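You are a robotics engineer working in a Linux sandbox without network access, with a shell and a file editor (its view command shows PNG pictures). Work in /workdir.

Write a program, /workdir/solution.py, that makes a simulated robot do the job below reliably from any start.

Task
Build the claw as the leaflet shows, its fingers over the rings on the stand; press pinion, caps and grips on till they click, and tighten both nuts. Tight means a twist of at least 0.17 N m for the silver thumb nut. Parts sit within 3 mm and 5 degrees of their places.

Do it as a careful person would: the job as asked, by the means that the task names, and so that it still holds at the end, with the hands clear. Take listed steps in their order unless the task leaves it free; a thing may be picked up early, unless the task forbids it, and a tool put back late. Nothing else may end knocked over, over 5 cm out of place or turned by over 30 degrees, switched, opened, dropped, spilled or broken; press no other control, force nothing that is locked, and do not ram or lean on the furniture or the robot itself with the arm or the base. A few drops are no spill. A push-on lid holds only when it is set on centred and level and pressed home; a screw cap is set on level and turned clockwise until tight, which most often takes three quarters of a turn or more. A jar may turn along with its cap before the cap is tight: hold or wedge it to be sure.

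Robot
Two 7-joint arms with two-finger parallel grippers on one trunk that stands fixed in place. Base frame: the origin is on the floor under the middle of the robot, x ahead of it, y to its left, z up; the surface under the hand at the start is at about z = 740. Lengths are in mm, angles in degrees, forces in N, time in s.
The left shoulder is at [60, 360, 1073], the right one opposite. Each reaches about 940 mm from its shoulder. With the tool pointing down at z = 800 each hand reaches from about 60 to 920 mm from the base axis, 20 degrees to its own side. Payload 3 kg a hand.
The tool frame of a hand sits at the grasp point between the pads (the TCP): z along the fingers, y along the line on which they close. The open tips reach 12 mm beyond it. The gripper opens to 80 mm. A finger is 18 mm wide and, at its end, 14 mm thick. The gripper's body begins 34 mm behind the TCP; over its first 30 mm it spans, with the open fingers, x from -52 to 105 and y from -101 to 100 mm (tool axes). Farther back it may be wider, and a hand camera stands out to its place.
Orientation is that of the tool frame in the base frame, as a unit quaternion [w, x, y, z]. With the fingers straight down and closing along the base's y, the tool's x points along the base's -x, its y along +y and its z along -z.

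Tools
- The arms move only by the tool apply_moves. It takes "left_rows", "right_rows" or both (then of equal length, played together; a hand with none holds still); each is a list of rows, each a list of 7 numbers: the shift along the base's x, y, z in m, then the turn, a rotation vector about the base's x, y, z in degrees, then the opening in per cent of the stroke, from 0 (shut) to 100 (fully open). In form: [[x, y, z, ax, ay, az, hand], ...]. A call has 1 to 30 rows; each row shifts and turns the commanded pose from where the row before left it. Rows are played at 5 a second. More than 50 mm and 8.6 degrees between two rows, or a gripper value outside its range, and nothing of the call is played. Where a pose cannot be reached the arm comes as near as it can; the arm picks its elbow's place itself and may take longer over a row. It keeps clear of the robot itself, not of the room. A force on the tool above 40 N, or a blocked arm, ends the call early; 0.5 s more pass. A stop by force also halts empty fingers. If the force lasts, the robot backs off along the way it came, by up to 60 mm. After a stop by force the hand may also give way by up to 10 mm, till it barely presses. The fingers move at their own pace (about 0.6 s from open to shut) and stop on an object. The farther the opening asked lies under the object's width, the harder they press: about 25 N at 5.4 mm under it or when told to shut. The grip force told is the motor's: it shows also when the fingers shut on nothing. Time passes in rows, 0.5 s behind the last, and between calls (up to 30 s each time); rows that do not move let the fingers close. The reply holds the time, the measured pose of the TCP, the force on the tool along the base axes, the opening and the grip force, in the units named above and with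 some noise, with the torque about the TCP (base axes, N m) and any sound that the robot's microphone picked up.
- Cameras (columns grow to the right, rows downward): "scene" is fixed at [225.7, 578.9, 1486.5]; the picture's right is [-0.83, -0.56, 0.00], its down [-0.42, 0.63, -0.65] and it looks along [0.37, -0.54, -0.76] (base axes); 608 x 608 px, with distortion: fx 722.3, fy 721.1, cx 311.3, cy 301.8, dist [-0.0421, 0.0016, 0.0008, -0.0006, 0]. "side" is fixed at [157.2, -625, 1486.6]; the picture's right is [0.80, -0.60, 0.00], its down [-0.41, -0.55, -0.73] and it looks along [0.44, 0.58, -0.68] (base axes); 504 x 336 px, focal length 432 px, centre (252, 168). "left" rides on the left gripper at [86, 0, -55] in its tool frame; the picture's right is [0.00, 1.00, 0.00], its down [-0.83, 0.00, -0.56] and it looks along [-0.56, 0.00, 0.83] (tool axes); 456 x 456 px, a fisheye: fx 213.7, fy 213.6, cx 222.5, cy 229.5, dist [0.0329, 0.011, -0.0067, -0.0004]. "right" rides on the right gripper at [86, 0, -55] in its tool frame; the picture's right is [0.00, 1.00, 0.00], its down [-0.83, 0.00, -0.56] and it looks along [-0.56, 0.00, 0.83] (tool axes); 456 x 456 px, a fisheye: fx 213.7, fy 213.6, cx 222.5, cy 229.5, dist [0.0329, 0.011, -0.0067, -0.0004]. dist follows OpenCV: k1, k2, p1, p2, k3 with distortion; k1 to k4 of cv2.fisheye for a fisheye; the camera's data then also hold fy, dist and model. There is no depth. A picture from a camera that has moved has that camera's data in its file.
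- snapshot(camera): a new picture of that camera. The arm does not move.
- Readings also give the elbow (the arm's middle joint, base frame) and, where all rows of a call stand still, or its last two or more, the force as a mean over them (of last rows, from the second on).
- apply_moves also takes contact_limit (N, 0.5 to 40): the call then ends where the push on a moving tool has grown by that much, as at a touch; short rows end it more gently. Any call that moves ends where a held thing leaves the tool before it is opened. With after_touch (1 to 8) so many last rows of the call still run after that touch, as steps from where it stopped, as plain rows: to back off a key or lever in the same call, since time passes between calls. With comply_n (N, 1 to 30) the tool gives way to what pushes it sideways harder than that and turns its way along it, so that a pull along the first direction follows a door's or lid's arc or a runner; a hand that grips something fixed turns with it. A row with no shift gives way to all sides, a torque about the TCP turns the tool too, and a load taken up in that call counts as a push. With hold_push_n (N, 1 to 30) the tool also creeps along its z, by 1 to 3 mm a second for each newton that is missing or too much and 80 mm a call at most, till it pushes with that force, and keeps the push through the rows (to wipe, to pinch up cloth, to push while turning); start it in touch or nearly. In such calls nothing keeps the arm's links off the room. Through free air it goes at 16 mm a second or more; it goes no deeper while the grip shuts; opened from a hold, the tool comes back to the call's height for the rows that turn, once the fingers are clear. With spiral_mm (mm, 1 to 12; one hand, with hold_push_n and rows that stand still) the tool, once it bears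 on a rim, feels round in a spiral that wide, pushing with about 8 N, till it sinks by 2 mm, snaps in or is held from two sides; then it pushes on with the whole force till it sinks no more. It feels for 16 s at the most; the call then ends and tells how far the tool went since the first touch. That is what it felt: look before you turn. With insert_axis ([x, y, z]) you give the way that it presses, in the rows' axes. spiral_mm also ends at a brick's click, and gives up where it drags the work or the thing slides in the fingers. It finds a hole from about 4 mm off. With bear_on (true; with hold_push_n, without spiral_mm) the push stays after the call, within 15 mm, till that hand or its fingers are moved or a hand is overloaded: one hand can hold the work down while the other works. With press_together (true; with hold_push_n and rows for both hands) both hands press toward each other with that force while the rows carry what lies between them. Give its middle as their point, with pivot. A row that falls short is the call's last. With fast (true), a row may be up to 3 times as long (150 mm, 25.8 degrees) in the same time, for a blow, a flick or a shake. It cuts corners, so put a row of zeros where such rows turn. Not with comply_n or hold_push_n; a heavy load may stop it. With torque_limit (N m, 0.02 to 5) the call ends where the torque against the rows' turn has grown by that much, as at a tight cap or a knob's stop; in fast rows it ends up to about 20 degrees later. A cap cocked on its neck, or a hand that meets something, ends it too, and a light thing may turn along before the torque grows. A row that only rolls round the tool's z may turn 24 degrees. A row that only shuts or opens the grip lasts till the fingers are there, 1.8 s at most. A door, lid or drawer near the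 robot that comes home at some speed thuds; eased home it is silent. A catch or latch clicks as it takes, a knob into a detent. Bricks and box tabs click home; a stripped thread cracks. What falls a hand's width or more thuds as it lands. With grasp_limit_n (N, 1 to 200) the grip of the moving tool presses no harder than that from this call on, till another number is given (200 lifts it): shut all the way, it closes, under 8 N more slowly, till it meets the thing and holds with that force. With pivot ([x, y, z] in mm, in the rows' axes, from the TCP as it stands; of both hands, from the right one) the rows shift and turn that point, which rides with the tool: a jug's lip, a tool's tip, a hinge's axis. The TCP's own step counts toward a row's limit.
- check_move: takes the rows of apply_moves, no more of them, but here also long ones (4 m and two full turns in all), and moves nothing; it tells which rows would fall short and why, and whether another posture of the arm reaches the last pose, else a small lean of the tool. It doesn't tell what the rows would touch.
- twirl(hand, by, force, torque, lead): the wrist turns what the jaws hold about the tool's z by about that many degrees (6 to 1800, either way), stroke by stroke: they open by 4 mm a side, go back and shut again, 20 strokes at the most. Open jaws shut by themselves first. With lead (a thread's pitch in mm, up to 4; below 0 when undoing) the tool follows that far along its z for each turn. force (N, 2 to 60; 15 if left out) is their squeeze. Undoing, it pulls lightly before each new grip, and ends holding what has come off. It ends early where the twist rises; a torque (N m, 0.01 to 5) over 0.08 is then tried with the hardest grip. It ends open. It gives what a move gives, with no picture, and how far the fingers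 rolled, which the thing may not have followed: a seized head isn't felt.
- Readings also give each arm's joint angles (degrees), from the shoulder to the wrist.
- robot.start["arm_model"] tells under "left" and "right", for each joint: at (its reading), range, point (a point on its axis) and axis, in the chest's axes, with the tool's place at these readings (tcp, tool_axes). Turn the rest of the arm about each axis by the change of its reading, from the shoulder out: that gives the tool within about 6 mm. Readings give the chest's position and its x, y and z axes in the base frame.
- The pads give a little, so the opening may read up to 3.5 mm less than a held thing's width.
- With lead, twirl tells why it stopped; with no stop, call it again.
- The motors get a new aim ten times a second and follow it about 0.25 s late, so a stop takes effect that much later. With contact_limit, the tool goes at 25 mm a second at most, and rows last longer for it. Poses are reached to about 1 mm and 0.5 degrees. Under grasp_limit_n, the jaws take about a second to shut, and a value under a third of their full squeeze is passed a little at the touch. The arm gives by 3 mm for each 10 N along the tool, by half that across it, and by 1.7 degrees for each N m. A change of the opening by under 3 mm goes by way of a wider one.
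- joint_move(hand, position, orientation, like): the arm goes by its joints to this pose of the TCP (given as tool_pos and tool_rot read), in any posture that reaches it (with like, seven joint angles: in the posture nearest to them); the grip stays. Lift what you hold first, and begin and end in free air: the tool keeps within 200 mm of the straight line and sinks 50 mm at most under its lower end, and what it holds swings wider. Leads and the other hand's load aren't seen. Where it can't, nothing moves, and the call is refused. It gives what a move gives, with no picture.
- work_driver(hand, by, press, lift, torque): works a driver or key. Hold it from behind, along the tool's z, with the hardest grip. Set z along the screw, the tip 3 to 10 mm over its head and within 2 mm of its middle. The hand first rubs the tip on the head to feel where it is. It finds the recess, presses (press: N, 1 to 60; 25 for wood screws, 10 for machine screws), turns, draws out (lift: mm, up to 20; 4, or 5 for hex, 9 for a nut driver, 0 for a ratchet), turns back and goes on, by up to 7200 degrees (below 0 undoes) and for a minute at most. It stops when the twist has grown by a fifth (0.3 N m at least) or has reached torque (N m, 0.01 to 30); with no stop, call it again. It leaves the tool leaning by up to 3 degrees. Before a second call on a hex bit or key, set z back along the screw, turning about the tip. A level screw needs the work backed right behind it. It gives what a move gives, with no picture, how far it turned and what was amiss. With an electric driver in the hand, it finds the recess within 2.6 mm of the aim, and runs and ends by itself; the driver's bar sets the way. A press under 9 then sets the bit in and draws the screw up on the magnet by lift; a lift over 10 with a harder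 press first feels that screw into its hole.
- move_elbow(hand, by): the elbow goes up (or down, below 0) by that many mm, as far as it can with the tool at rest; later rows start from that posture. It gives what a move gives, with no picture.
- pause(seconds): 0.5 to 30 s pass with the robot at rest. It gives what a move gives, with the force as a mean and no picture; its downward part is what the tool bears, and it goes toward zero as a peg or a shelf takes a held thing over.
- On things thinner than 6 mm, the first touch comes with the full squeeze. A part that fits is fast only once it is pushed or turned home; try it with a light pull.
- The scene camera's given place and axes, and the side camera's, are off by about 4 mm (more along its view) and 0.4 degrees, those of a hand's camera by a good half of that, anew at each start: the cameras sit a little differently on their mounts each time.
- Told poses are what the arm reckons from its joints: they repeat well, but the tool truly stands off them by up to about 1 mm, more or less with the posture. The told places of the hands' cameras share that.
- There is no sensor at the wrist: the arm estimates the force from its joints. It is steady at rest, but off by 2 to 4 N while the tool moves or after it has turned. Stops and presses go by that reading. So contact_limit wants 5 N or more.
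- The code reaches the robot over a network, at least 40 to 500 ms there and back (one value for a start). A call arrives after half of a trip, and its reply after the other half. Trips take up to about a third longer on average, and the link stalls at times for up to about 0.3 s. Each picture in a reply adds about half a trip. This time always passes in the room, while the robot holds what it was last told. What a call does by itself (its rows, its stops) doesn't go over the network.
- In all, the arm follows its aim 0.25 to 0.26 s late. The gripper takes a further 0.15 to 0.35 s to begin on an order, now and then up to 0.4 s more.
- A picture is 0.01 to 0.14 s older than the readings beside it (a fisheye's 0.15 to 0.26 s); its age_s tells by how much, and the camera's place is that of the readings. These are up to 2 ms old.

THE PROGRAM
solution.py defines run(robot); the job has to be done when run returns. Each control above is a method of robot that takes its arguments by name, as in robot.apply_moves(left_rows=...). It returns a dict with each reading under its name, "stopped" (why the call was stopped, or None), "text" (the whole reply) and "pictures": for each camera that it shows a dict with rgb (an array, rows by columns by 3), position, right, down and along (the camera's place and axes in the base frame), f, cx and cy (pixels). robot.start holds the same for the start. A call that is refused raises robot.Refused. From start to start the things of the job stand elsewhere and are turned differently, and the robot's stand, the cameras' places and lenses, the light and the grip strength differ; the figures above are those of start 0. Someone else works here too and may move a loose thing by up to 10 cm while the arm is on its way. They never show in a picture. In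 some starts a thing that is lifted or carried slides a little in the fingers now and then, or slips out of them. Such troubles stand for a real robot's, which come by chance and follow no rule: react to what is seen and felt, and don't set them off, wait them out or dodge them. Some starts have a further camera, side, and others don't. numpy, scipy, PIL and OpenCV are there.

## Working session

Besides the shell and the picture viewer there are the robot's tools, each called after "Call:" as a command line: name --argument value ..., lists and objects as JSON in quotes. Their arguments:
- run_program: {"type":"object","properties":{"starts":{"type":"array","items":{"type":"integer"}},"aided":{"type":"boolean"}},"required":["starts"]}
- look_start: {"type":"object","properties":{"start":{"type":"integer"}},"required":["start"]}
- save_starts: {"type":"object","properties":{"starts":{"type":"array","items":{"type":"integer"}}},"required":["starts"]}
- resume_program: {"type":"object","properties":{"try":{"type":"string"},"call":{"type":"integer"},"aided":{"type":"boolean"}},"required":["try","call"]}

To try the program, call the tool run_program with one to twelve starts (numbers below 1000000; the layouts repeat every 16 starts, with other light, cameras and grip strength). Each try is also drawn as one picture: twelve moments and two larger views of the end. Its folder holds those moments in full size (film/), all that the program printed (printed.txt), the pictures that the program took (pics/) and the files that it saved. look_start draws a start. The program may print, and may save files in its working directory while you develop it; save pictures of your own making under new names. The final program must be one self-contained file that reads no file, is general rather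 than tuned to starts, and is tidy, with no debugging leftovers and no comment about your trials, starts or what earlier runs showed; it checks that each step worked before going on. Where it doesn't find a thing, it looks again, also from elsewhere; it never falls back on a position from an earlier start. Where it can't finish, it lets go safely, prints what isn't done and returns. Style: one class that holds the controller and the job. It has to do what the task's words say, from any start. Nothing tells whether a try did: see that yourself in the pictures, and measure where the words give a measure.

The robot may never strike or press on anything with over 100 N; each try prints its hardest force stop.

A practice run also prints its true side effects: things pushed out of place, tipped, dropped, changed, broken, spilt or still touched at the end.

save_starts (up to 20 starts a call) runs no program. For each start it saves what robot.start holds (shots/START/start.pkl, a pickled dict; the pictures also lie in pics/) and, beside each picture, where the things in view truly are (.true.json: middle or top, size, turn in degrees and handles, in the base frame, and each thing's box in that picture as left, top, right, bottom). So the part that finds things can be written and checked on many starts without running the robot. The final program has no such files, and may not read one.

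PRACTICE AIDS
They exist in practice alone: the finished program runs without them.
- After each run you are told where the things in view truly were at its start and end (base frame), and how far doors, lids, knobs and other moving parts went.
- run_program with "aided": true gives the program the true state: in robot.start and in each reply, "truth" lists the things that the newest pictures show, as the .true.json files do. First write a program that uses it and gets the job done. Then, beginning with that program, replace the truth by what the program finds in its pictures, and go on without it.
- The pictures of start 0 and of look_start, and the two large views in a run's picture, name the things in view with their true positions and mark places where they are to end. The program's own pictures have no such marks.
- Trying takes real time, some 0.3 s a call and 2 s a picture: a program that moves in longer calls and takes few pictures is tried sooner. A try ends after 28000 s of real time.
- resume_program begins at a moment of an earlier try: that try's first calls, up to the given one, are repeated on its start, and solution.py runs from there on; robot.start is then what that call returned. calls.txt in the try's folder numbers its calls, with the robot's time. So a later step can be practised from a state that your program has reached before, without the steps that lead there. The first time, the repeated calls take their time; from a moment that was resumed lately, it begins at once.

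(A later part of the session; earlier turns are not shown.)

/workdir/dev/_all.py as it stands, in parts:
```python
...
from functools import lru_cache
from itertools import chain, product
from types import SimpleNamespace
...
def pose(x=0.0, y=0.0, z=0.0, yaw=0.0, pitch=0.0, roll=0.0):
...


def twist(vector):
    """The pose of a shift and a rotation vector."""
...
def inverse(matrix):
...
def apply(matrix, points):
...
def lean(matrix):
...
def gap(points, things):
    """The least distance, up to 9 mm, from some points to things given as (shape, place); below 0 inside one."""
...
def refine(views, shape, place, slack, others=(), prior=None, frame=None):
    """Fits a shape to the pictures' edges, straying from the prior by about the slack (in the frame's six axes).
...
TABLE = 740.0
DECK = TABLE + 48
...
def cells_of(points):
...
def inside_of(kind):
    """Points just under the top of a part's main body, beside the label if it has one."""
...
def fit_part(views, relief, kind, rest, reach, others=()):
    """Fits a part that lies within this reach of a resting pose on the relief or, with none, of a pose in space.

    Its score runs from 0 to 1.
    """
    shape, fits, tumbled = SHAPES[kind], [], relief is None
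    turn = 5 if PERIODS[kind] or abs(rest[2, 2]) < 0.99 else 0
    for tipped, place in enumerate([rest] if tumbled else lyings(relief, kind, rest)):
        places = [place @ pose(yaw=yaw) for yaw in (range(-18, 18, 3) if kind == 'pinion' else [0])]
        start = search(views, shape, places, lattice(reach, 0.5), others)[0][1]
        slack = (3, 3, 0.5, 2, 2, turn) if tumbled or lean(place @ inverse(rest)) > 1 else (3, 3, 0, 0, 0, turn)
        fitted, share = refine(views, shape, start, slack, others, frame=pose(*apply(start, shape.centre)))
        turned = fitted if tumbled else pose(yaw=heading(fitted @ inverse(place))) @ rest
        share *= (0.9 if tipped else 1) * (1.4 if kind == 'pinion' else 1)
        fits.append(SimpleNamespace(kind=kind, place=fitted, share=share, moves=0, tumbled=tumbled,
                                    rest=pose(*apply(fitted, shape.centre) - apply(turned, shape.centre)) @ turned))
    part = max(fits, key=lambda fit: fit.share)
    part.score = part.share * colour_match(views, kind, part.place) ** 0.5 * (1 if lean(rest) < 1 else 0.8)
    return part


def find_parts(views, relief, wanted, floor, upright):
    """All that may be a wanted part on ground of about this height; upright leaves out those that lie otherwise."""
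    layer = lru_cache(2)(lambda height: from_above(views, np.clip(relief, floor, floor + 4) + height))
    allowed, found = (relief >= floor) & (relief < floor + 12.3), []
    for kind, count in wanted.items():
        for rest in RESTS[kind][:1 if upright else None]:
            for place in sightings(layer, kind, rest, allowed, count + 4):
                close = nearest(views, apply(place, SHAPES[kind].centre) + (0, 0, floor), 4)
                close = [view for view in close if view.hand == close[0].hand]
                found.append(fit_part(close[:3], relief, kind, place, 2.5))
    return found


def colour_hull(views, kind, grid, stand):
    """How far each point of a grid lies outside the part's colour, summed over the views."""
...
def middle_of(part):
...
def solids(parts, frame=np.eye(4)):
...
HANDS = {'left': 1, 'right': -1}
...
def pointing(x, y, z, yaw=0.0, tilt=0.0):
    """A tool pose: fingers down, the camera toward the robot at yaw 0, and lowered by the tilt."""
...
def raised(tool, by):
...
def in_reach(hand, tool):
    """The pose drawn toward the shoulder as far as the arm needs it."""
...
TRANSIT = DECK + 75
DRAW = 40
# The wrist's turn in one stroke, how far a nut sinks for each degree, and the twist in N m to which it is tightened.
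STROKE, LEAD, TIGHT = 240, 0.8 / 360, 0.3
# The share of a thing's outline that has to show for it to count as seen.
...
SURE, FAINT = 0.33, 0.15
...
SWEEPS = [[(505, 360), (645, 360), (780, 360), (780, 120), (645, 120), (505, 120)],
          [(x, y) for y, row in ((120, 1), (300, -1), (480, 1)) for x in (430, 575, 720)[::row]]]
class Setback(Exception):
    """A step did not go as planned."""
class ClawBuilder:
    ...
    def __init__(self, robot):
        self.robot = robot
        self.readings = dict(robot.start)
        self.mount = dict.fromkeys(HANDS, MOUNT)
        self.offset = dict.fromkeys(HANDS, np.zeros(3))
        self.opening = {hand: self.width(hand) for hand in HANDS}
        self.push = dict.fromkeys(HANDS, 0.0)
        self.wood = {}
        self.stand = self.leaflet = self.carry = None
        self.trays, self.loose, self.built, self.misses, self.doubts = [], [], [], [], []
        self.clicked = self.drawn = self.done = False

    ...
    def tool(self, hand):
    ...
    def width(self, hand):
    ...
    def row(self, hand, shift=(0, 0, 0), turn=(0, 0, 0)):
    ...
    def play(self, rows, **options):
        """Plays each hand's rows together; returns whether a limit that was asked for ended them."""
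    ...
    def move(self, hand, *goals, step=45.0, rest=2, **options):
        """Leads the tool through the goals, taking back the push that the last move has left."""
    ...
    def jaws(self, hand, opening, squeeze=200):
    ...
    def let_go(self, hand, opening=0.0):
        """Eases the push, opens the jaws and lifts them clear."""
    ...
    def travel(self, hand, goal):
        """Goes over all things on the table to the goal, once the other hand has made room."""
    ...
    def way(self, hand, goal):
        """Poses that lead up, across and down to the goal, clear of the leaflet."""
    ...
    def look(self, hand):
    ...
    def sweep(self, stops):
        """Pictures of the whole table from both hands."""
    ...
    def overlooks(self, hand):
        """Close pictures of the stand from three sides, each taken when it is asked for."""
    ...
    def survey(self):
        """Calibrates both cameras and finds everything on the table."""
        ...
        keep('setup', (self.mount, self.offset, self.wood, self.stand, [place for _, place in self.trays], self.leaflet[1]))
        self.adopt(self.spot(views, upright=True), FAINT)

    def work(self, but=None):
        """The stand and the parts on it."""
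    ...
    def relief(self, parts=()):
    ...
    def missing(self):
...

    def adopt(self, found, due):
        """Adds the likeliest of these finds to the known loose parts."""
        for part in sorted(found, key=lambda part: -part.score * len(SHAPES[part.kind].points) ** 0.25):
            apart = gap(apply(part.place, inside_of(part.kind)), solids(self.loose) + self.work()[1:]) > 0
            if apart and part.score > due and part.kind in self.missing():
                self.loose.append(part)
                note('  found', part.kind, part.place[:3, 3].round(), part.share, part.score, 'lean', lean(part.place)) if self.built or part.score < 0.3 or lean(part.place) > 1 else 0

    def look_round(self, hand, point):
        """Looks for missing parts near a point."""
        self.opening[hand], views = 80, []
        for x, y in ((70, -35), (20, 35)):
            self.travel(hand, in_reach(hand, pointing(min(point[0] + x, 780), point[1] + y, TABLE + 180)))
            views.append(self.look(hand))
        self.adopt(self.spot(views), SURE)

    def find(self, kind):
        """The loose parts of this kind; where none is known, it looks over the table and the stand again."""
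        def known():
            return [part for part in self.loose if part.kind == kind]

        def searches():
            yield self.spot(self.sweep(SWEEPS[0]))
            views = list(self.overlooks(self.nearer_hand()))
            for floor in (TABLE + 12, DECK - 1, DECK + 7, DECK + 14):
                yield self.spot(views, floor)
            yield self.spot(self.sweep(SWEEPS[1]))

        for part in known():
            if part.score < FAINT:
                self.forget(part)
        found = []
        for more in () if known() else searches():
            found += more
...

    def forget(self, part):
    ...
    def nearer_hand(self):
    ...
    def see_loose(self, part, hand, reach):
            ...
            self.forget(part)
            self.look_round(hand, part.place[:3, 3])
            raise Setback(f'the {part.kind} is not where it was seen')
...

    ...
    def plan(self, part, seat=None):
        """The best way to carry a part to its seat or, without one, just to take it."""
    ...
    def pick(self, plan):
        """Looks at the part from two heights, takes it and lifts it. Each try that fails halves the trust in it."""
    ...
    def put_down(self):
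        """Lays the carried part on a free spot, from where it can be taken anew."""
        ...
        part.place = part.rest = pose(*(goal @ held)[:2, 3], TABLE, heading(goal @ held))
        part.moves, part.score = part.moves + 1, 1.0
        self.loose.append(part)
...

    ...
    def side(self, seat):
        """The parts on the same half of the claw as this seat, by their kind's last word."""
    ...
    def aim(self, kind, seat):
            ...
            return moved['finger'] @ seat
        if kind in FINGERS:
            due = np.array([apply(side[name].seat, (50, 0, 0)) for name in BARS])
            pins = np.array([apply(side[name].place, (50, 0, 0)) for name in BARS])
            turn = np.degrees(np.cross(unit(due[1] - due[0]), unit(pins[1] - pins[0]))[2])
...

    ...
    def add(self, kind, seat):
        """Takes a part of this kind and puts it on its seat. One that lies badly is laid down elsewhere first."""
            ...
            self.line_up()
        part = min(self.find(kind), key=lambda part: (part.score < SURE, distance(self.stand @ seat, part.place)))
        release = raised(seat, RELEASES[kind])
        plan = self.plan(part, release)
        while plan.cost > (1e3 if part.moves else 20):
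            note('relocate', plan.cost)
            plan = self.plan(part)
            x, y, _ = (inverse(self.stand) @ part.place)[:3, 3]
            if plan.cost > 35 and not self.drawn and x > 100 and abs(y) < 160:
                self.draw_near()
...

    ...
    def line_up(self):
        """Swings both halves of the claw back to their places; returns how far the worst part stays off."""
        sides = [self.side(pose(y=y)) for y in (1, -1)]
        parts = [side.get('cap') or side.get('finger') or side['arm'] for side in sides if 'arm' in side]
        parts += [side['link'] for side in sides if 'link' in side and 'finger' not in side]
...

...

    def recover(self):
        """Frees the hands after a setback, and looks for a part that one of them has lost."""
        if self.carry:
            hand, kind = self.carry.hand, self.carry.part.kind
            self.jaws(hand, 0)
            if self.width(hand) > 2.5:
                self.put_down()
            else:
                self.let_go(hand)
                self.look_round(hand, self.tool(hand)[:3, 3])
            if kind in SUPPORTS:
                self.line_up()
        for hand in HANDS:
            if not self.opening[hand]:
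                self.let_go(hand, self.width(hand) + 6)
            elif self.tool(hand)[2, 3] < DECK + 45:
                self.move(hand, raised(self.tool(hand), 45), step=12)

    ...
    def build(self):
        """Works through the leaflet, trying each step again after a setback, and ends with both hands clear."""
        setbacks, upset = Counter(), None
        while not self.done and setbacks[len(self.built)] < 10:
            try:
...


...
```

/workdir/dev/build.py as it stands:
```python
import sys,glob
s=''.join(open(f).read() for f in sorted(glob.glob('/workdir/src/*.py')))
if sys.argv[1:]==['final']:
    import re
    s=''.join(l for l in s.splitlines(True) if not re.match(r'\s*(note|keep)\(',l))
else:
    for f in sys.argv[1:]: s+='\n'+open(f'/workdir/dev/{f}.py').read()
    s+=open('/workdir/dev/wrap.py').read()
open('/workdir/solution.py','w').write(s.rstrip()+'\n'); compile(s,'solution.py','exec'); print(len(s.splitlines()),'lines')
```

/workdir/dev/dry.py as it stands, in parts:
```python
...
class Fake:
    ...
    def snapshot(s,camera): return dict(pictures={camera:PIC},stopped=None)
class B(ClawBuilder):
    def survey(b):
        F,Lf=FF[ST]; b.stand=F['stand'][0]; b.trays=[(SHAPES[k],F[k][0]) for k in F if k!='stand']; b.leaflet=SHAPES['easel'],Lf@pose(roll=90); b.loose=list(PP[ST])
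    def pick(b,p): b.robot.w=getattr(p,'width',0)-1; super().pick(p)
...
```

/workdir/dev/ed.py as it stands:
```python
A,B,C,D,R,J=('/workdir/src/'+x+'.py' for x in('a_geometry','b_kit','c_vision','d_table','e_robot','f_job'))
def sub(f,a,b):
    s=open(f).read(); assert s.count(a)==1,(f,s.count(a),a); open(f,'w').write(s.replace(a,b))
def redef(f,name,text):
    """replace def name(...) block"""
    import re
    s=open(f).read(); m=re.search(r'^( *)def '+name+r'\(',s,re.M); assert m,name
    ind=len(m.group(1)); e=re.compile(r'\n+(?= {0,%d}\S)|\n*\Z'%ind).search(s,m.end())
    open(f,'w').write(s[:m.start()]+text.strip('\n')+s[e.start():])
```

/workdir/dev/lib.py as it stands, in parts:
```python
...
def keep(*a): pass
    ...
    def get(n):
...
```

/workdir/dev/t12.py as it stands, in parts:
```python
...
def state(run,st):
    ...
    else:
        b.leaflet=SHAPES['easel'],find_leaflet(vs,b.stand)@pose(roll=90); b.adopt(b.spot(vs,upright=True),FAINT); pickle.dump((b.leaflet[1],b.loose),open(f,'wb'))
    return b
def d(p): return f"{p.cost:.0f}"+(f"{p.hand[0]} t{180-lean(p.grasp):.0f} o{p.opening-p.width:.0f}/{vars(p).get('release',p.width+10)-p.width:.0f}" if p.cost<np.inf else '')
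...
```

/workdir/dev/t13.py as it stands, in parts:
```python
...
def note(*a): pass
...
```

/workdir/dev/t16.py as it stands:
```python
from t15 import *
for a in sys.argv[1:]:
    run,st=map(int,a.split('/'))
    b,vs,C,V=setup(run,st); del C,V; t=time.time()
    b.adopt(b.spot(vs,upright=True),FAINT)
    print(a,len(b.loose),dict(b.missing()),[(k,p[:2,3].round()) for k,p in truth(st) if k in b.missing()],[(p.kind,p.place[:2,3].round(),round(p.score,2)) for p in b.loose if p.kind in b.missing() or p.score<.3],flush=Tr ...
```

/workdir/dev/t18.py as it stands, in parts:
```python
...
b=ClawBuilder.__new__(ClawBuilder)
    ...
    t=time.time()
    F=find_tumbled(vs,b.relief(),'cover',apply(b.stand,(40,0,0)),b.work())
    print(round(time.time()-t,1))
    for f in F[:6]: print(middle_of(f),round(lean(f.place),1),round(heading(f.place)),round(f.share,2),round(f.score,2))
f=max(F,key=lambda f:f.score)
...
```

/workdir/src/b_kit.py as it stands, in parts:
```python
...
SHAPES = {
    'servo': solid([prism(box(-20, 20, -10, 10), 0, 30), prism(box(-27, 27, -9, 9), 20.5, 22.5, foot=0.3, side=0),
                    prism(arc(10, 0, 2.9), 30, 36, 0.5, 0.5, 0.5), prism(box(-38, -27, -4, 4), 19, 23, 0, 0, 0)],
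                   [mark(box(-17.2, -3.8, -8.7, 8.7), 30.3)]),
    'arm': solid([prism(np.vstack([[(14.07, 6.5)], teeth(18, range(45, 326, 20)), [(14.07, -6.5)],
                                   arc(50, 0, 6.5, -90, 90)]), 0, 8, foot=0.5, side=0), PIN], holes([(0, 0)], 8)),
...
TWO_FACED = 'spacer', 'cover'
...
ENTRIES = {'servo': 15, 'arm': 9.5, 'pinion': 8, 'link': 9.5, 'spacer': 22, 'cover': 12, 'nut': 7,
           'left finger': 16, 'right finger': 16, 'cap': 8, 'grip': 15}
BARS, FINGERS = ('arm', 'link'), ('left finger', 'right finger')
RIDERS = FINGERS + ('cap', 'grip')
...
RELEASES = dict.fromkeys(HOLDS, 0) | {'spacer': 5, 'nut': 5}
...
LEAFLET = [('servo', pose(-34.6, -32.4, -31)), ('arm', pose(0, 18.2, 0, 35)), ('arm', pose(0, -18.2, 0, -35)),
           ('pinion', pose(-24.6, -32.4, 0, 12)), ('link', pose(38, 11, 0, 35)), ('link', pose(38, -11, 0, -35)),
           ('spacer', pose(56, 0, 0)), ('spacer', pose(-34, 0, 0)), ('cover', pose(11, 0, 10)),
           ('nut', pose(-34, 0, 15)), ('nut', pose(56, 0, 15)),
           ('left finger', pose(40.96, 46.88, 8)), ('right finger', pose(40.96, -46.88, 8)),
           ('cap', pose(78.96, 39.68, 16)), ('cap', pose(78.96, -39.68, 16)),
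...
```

View /workdir/v/a.png

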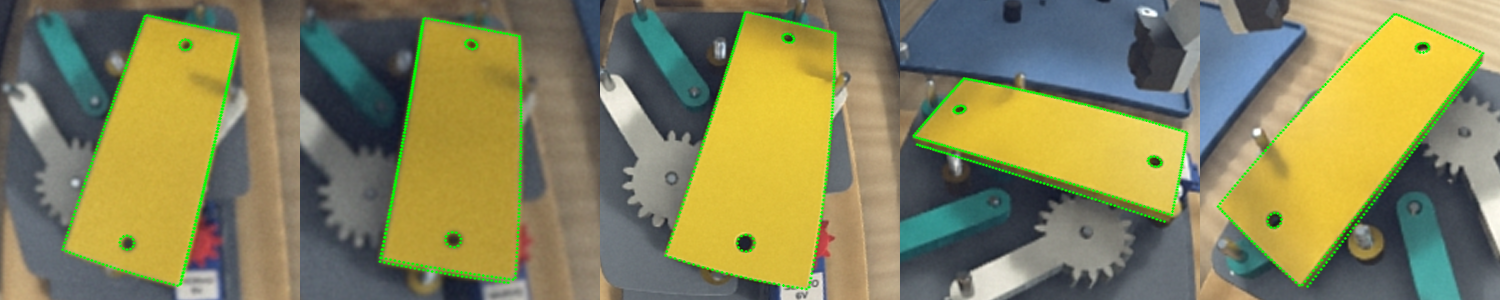

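```bash
cd /workdir/dev && cat > /tmp/e.py <<'E'
from ed import *
redef(D,'find_tumbled','''
def wander(shape, grid, field, random):
    """Poses of a shape's middle, the best first, that have wandered at random to where the field is low all over it."""
    points = (shape.points - shape.centre)[::len(shape.points) // 60]
    radii = np.sqrt(points.var(0).sum() - points.var(0))

    def misfit(middles, turns):
        cells = (middles[:, None] + points @ turns.transpose(0, 2, 1) - grid[0, 0, 0]) / 3
        return ndimage.map_coordinates(field, cells.T, order=1, cval=50).mean(0)

    middles = random.choice(grid[field <= max(np.percentile(field, 0.2), 2)], 1200)
    turns = Rotation.from_quat(random.normal(size=(len(middles), 4))).as_matrix()
    costs = misfit(middles, turns)
    for step in np.geomspace(6, 0.3, 250):
        shifts, spins = step * random.normal(size=(2, len(costs), 3)) * random.random((2, len(costs), 1))
        moved, turned = middles + shifts, turns @ Rotation.from_rotvec(spins / radii).as_matrix()
        tried = misfit(moved, turned)
        better = tried < costs
        middles[better], turns[better], costs[better] = moved[better], turned[better], tried[better]
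    while True:
        best = costs.argmin()
        yield np.vstack([np.c_[turns[best], middles[best]], (0, 0, 0, 1)])
        costs[(np.linalg.norm(middles - middles[best], axis=1) < 6) & ((turns * turns[best]).sum((1, 2)) > 2.8)] += 100


def find_tumbled(views, relief, kind, point, stand):
    """All that may be this part at any slant near a point: it is fitted into the hull of its colour, then to edges."""
    shape, random, found = SHAPES[kind], np.random.default_rng(0), []
    grid = np.moveaxis(np.mgrid[-135:136:3, -135:136:3, -3:100:3], 0, -1) + (*point[:2], TABLE)
    field = colour_hull(views, kind, grid, stand) + np.clip(relief[cells_of(grid)] - grid[..., 2], 0, 15)

    def shaken():
        best = max(found, key=lambda part: part.score)
        return best.place @ pose(*shape.centre) @ twist(random.normal(0, (1.5, 1.5, 1.5, 5, 5, 2)))

    for middle in chain(islice(wander(shape, grid, field, random), 14), (shaken() for _ in range(14))):
        place = middle @ pose(roll=180 * (kind in TWO_FACED and lean(middle) > 90)) @ pose(*-shape.centre)
        for _ in range(2):
            place = refine(views, shape, place, (3, 3, 3, 8, 8, 8), [stand], frame=middle)[0]
        found.append(fit_part(views, None, kind, place, 1.5, [stand]))
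    return found
''')
sub(A,"from itertools import chain, product","from itertools import chain, islice, product")
redef(J,'spot','''
    def spot(self, views, floor=TABLE, upright=False, near=None):
        """All that may be a missing part on ground of this height or, near a point, at any slant."""
        if near is None:
            found = find_parts(views, self.relief(), self.missing(), floor, upright)
        else:
            found = [part for kind in self.missing() for part in find_tumbled(views, self.relief(), kind, near, self.work()[0])]
        note('stock', dict(self.missing()) if self.loose else '', floor, near)
        keep('stock', ([view.n for view in views], self.stand, self.built, self.loose, floor, near))
        for part, doubt in product(found, self.doubts):
            if part.kind == doubt.kind and np.linalg.norm(middle_of(part) - middle_of(doubt)) < 8:
                part.score /= 2
        return found
''')
redef(J,'look_round','''
    def look_round(self, hand, point):
        """Pictures of the surroundings of a point."""
        self.opening[hand], views = 80, []
        for x, y in ((120, 10), (40, -50), (20, 45)):
            self.travel(hand, in_reach(hand, pointing(min(point[0] + x, 780), point[1] + y, TABLE + 180)))
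            views.append(self.look(hand))
        return views

    def searches(self):
        """Finds of missing parts from ever more places: round where one was lost, the table, the stand, the table."""
        if self.lost:
            (hand, point), self.lost = self.lost, None
            views = self.look_round(hand, point)
            yield self.spot(views)
            yield self.spot(views, near=point)
        yield self.spot(self.sweep(SWEEPS[0]))
        views = list(self.overlooks(self.nearer_hand()))
        yield [part for floor in (TABLE + 12, DECK - 1, DECK + 7, DECK + 14) for part in self.spot(views, floor)]
        yield self.spot(views, near=apply(self.stand, (45, 0, 0)))
        yield self.spot(self.sweep(SWEEPS[1]))
''')
sub(J,"""        def searches():
            yield self.spot(self.sweep(SWEEPS[0]))
            views = list(self.overlooks(self.nearer_hand()))
            for floor in (TABLE + 12, DECK - 1, DECK + 7, DECK + 14):
                yield self.spot(views, floor)
            yield self.spot(self.sweep(SWEEPS[1]))

""","")
sub(J,"else searches():","else self.searches():")
E
PYTHONPATH=. python /tmp/e.py; python t18.py
```

```text
Traceback (most recent call last):
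  File "/workdir/dev/t18.py", line 8, in <module>
    F=find_tumbled(vs,b.relief(),'cover',apply(b.stand,(40,0,0)),b.work())
  File "/workdir/dev/_all.py", line 891, in find_tumbled
    field = colour_hull(views, kind, grid, stand) + np.clip(relief[cells_of(grid)] - grid[..., 2], 0, 15)
            ~~~~~~~~~~~^^^^^^^^^^^^^^^^^^^^^^^^^^
  File "/workdir/dev/_all.py", line 849, in colour_hull
    points, (shape, place) = grid.reshape(-1, 3), stand
            ^^^^^^^^^^^^^^
ValueError: too many values to unpack (expected 2)
```

```bash
cd /workdir/dev && cat wrap.py && cat > /tmp/e.py <<'E'
from ed import *
redef(J,'spot','''
    def spot(self, views, *floors):
        """All that may be a missing part on ground of these heights."""
        note('stock', dict(self.missing()), floors)
        keep('stock', (len(views), self.stand, self.built, self.loose, floors))
        return [part for floor in floors for part in find_parts(views, self.relief(), self.missing(), floor)]
''')
redef(J,'adopt','''
    def adopt(self, found, due):
        """Adds the likeliest finds to the known loose parts; what was looked at in vain before counts for less."""
        def worth(part):
            return part.score / 2 ** sum(other.kind == part.kind and np.linalg.norm(middle_of(other) - middle_of(part)) < 8
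                                         for other in self.doubts)

        for part in sorted(found, key=lambda part: -worth(part) * len(SHAPES[part.kind].points) ** 0.25):
            apart = gap(apply(part.place, inside_of(part.kind)), solids(self.loose) + self.work()[1:]) > -part.tumbled
            if apart and worth(part) > due and part.kind in self.missing():
                self.loose.append(part)
                note('  found', part.kind, middle_of(part).round(), part.share, part.score, 'lean', lean(part.place), part.tumbled) if self.built or part.score < 0.3 or lean(part.place) > 1 else 0
''')
sub(J,"self.adopt(self.spot(views, upright=True), FAINT)","self.adopt(find_parts(views, self.relief(), self.missing(), TABLE, upright=True), FAINT)")
sub(D,"def find_parts(views, relief, wanted, floor, upright):","def find_parts(views, relief, wanted, floor, upright=False):")
sub(D,"(1 if lean(rest) < 1 else 0.8)","(0.8 if tumbled or lean(rest) > 1 else 1)")
redef(J,'searches','''
    def searches(self, kind, hand, point):
        """Finds from ever more places: round where a hand has lost a part, the table, the stand, and the table anew."""
        if hand:
            views = self.look_round(hand, point)
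            keep('point', point)
            yield self.spot(views, TABLE) + find_tumbled(views, self.relief(), kind, point, self.work()[0])
        yield self.spot(self.sweep(SWEEPS[0]), TABLE)
        views = list(self.overlooks(self.nearer_hand()))
        yield (self.spot(views, TABLE + 12, DECK - 1, DECK + 7, DECK + 14)
               + find_tumbled(views, self.relief(), kind, apply(self.stand, (45, 0, 0)), self.work()[0]))
        yield self.spot(self.sweep(SWEEPS[1]), TABLE)

    def seek(self, kind, hand=None, point=None):
        """Searches till one more part of this kind is surely found; failing that, it makes do with the likeliest."""
        lacking, found = self.missing()[kind], []
        for more in self.searches(kind, hand, point):
            found += [part for part in more if part.kind == kind]
            self.adopt(more, SURE)
            if self.missing()[kind] < lacking:
                return
        self.adopt(found, FAINT)
''')
redef(J,'find','''
    def find(self, kind):
        """The loose parts of this kind that are still trusted; where there is none, it looks again."""
        def known():
            return [part for part in self.loose if part.kind == kind]

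        for part in known():
            if part.score < FAINT:
                self.forget(part)
        if not known():
            self.seek(kind)
        if not known():
            self.doubts = []
            raise Setback(f'no {kind} is to be seen')
        return known()
''')
sub(J,"self.look_round(hand, part.place[:3, 3])","self.seek(part.kind, hand, middle_of(part))")
redef(J,'recover','''
    def recover(self):
        """Frees the hands after a setback, and looks for a part that one of them has lost."""
        if self.carry:
            hand, kind, self.stirred = self.carry.hand, self.carry.part.kind, True
            self.jaws(hand, 0)
            if self.width(hand) > 2.5:
                self.put_down()
            else:
                self.let_go(hand)
                self.seek(kind, hand, self.tool(hand)[:3, 3])
        for hand in HANDS:
            if not self.opening[hand]:
                self.let_go(hand, self.width(hand) + 6)
            elif self.tool(hand)[2, 3] < DECK + 45:
                self.move(hand, raised(self.tool(hand), 45), step=12)
''')
sub(J,"self.clicked = self.drawn = self.done = False","self.clicked = self.drawn = self.stirred = self.done = False")
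sub(J,"""        if kind in FINGERS:
            self.line_up()
        part = min(""","""        part = min(""")
sub(J,"while plan.cost > (1e3 if part.moves else 20):","while plan.cost > (1e3 if part.moves else 20) or part.tumbled or middle_of(part)[2] > DECK:")
sub(J,"""            plan = self.plan(part, release)
        self.pick(plan)
""","""            plan = self.plan(part, release)
        if kind in FINGERS or self.stirred:
            self.line_up()
        self.pick(plan)
""")
sub(J,"if plan.cost > 35 and not self.drawn and x > 100 and abs(y) < 160:","if plan.cost > 35 and not self.drawn and x > 100 and abs(y) < 160 and z < -30:")
sub(J,"x, y, _ = (inverse(self.stand) @ part.place)[:3, 3]","x, y, z = apply(inverse(self.stand), middle_of(part))")
sub(J,"part.moves, part.score = part.moves + 1, 1.0","part.moves, part.score, part.tumbled = part.moves + 1, 1.0, False")
sub(J,"""        sides = [self.side(pose(y=y)) for y in (1, -1)]
""","""        sides, self.stirred = [self.side(pose(y=y)) for y in (1, -1)], False
""")
E
PYTHONPATH=. python /tmp/e.py; sed -i 's/b.adopt(b.spot(vs,upright=True),FAINT)/b.adopt(find_parts(vs,b.relief(),b.missing(),TABLE,True),FAINT)/g' t15.py t16.py t12.py t13.py; sed -i 's/b.work())/b.work()[0])/; s/for f in F\[:6\]/for f in sorted(F,key=lambda f:-f.score)[:2]/' t18.py; cat >> t18.py <<'E'
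from t12 import d
b.loose=[f]; p=b.plan(f); print(d(p), p.grasp[:3,3] if p.cost<1e9 else '')
E
python t18.py
```

```text
# ======== development only
import pickle as _pickle, time as _time
np.set_printoptions(suppress=True, linewidth=220, precision=2)
_LOG = open('log.txt', 'w')
_PKL = open('calls.pkl', 'wb')
_N = [0, 0.0]
def note(*a):
    print(f'[{_N[0]} {_N[1]:.0f}s]', *[round(float(x), 2) if isinstance(x, (float, np.floating)) else x for x in a], file=_LOG, flush=True)
def keep(tag, thing):
    _pickle.dump(dict(n=_N[0], name='keep', tag=tag, thing=thing), _PKL); _PKL.flush()
class _Enough(Exception): pass
class _Spy:
    def __init__(s, r):
        s._r = r; s.start = r.start; s.Refused = r.Refused
        _pickle.dump(dict(n=0, name='start', args={}, reply=dict(r.start)), _PKL)
    def __getattr__(s, name):
        def f(**kw):
            _N[0] += 1
            if _N[1] > globals().get('LIMIT', 1e9): raise _Enough()
            try: r = getattr(s._r, name)(**kw)
            except s._r.Refused as e: note('REFUSED', name, str(e)[:300]); raise
            _N[1] = r.get('time', _N[1])
            _pickle.dump(dict(n=_N[0], name=name, args=kw, reply=dict(r)), _PKL); _PKL.flush()
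            if r.get('stopped') and 'asked' not in r['stopped']: note('STOPPED', r['stopped'][:300])
            return r
        return f
_run = run
def run(robot):
    t = _time.process_time()
    try: _run(_Spy(robot))
    except _Enough: print('time limit')
    finally: note('cpu', _time.process_time() - t)
13.5
[654.03  34.2  805.31] 6.5 -12 0.73 0.58
[654.03  34.2  805.32] 6.5 -12 0.73 0.58
17.4
[654.37  34.45 805.08] 7.0 168 0.81 0.64
[654.37  34.45 805.07] 7.0 168 0.81 0.64
351 MB
3l t7 o10/10 [ 0.73 -0.07  8.06]
```

```bash
cd /workdir/dev && cat > /tmp/e.py <<'E'
from ed import *
sub(J,"""            self.line_up()
        self.pick(plan)
""","""            self.line_up()
            plan = self.plan(part, release)
        self.pick(plan)
""")
sub(J,"setbacks[len(self.built)] < 10","setbacks[len(self.built)] < TRIES")
sub(J,"DRAW = 40\n","DRAW = 40\nTRIES = 10\n")
E
PYTHONPATH=. python /tmp/e.py; cat > x5.py <<'E'
LIMIT = 1750
TRIES = 5
class Dropper(ClawBuilder):
    def insert(self, seat):
        key = tuple(seat[:3, 3])
        if key not in self.seen and self.rng.random() < (self.early if len(self.seen) < 6 else 0.5):
            self.seen.add(key)
            hand, kind = self.carry.hand, self.carry.part.kind
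            goal = raised(self.stand @ seat @ pose(yaw=self.carry.turn) @ inverse(self.carry.held), ENTRIES[kind] - RELEASES[kind] + 20)
            goals = self.way(hand, goal)
            rows = [row for a, b in zip([self.tool(hand)] + goals, goals) for row in self.rows(hand, a, b)] + [self.row(hand)] * 3
            k = int(self.rng.uniform(0, len(rows) - 3))
            rows = rows[:k] + [r[:6] + [min((self.width(hand) + 16) / 0.8, 100)] for r in rows[k:k + 3]]
            self.opening[hand] = self.width(hand) + 16
            self.play({hand: rows + [self.row(hand)] * 3})
            note('SETBACK DROP', kind, (inverse(self.stand) @ self.tool(hand))[:3, 3].round())
            raise Setback('dropped')
        self.seen.add(key)
        super().insert(seat)
    def tighten(self, nut):
        if self.real and len([p for p in self.built if p.kind == 'nut']) == 1: return super().tighten(nut)
        nut.fast = True
def run(robot):
    b = Dropper(robot)
    b.rng = np.random.default_rng(int(sum(np.abs(robot.start['left_tool_pos'])) * 10 + robot.start['pictures']['scene']['f'] * 100))
    b.seen, b.early, b.real = set(), b.rng.choice([0.15, 0.6]), b.rng.random() < 0.4
    while True:
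        b.build()
        if b.done or len(b.built) >= len(LEAFLET) or not b.leaflet or b.built and not (b.built[-1].fast and b.built[-1].checked): break
        n = len(b.built); kind = LEAFLET.pop(n)[0]
        note('SETBACK GIVEUP', kind)
        robot.snapshot(camera='scene')
        also = {'servo': ('pinion',), 'arm': RIDERS + ('pinion',), 'link': RIDERS, 'left finger': ('cap', 'grip'), 'right finger': ('cap', 'grip'), 'spacer': ('cover', 'nut'), 'cover': ('nut',)}.get(kind, ())
        LEAFLET[n:] = [s for s in LEAFLET[n:] if s[0] not in also]
        b.carry = None
    note('END', b.done)
    robot.snapshot(camera='scene')
E
sed -i 's/b.loose=list(PP\[ST\])/b.loose=list(PP[ST]); [setattr(p,"tumbled",False) for p in b.loose]/' dry.py; python dry.py 1 2>&1 | tail -3 | cut -c1-600; python build.py x5
```

```text
line up [('cap', 0.0), ('cap', 0.0), ('grip', 0.0), ('grip', 0.0)]
The claw is built.
1025.4000000000065 Counter() []
1933 lines
```

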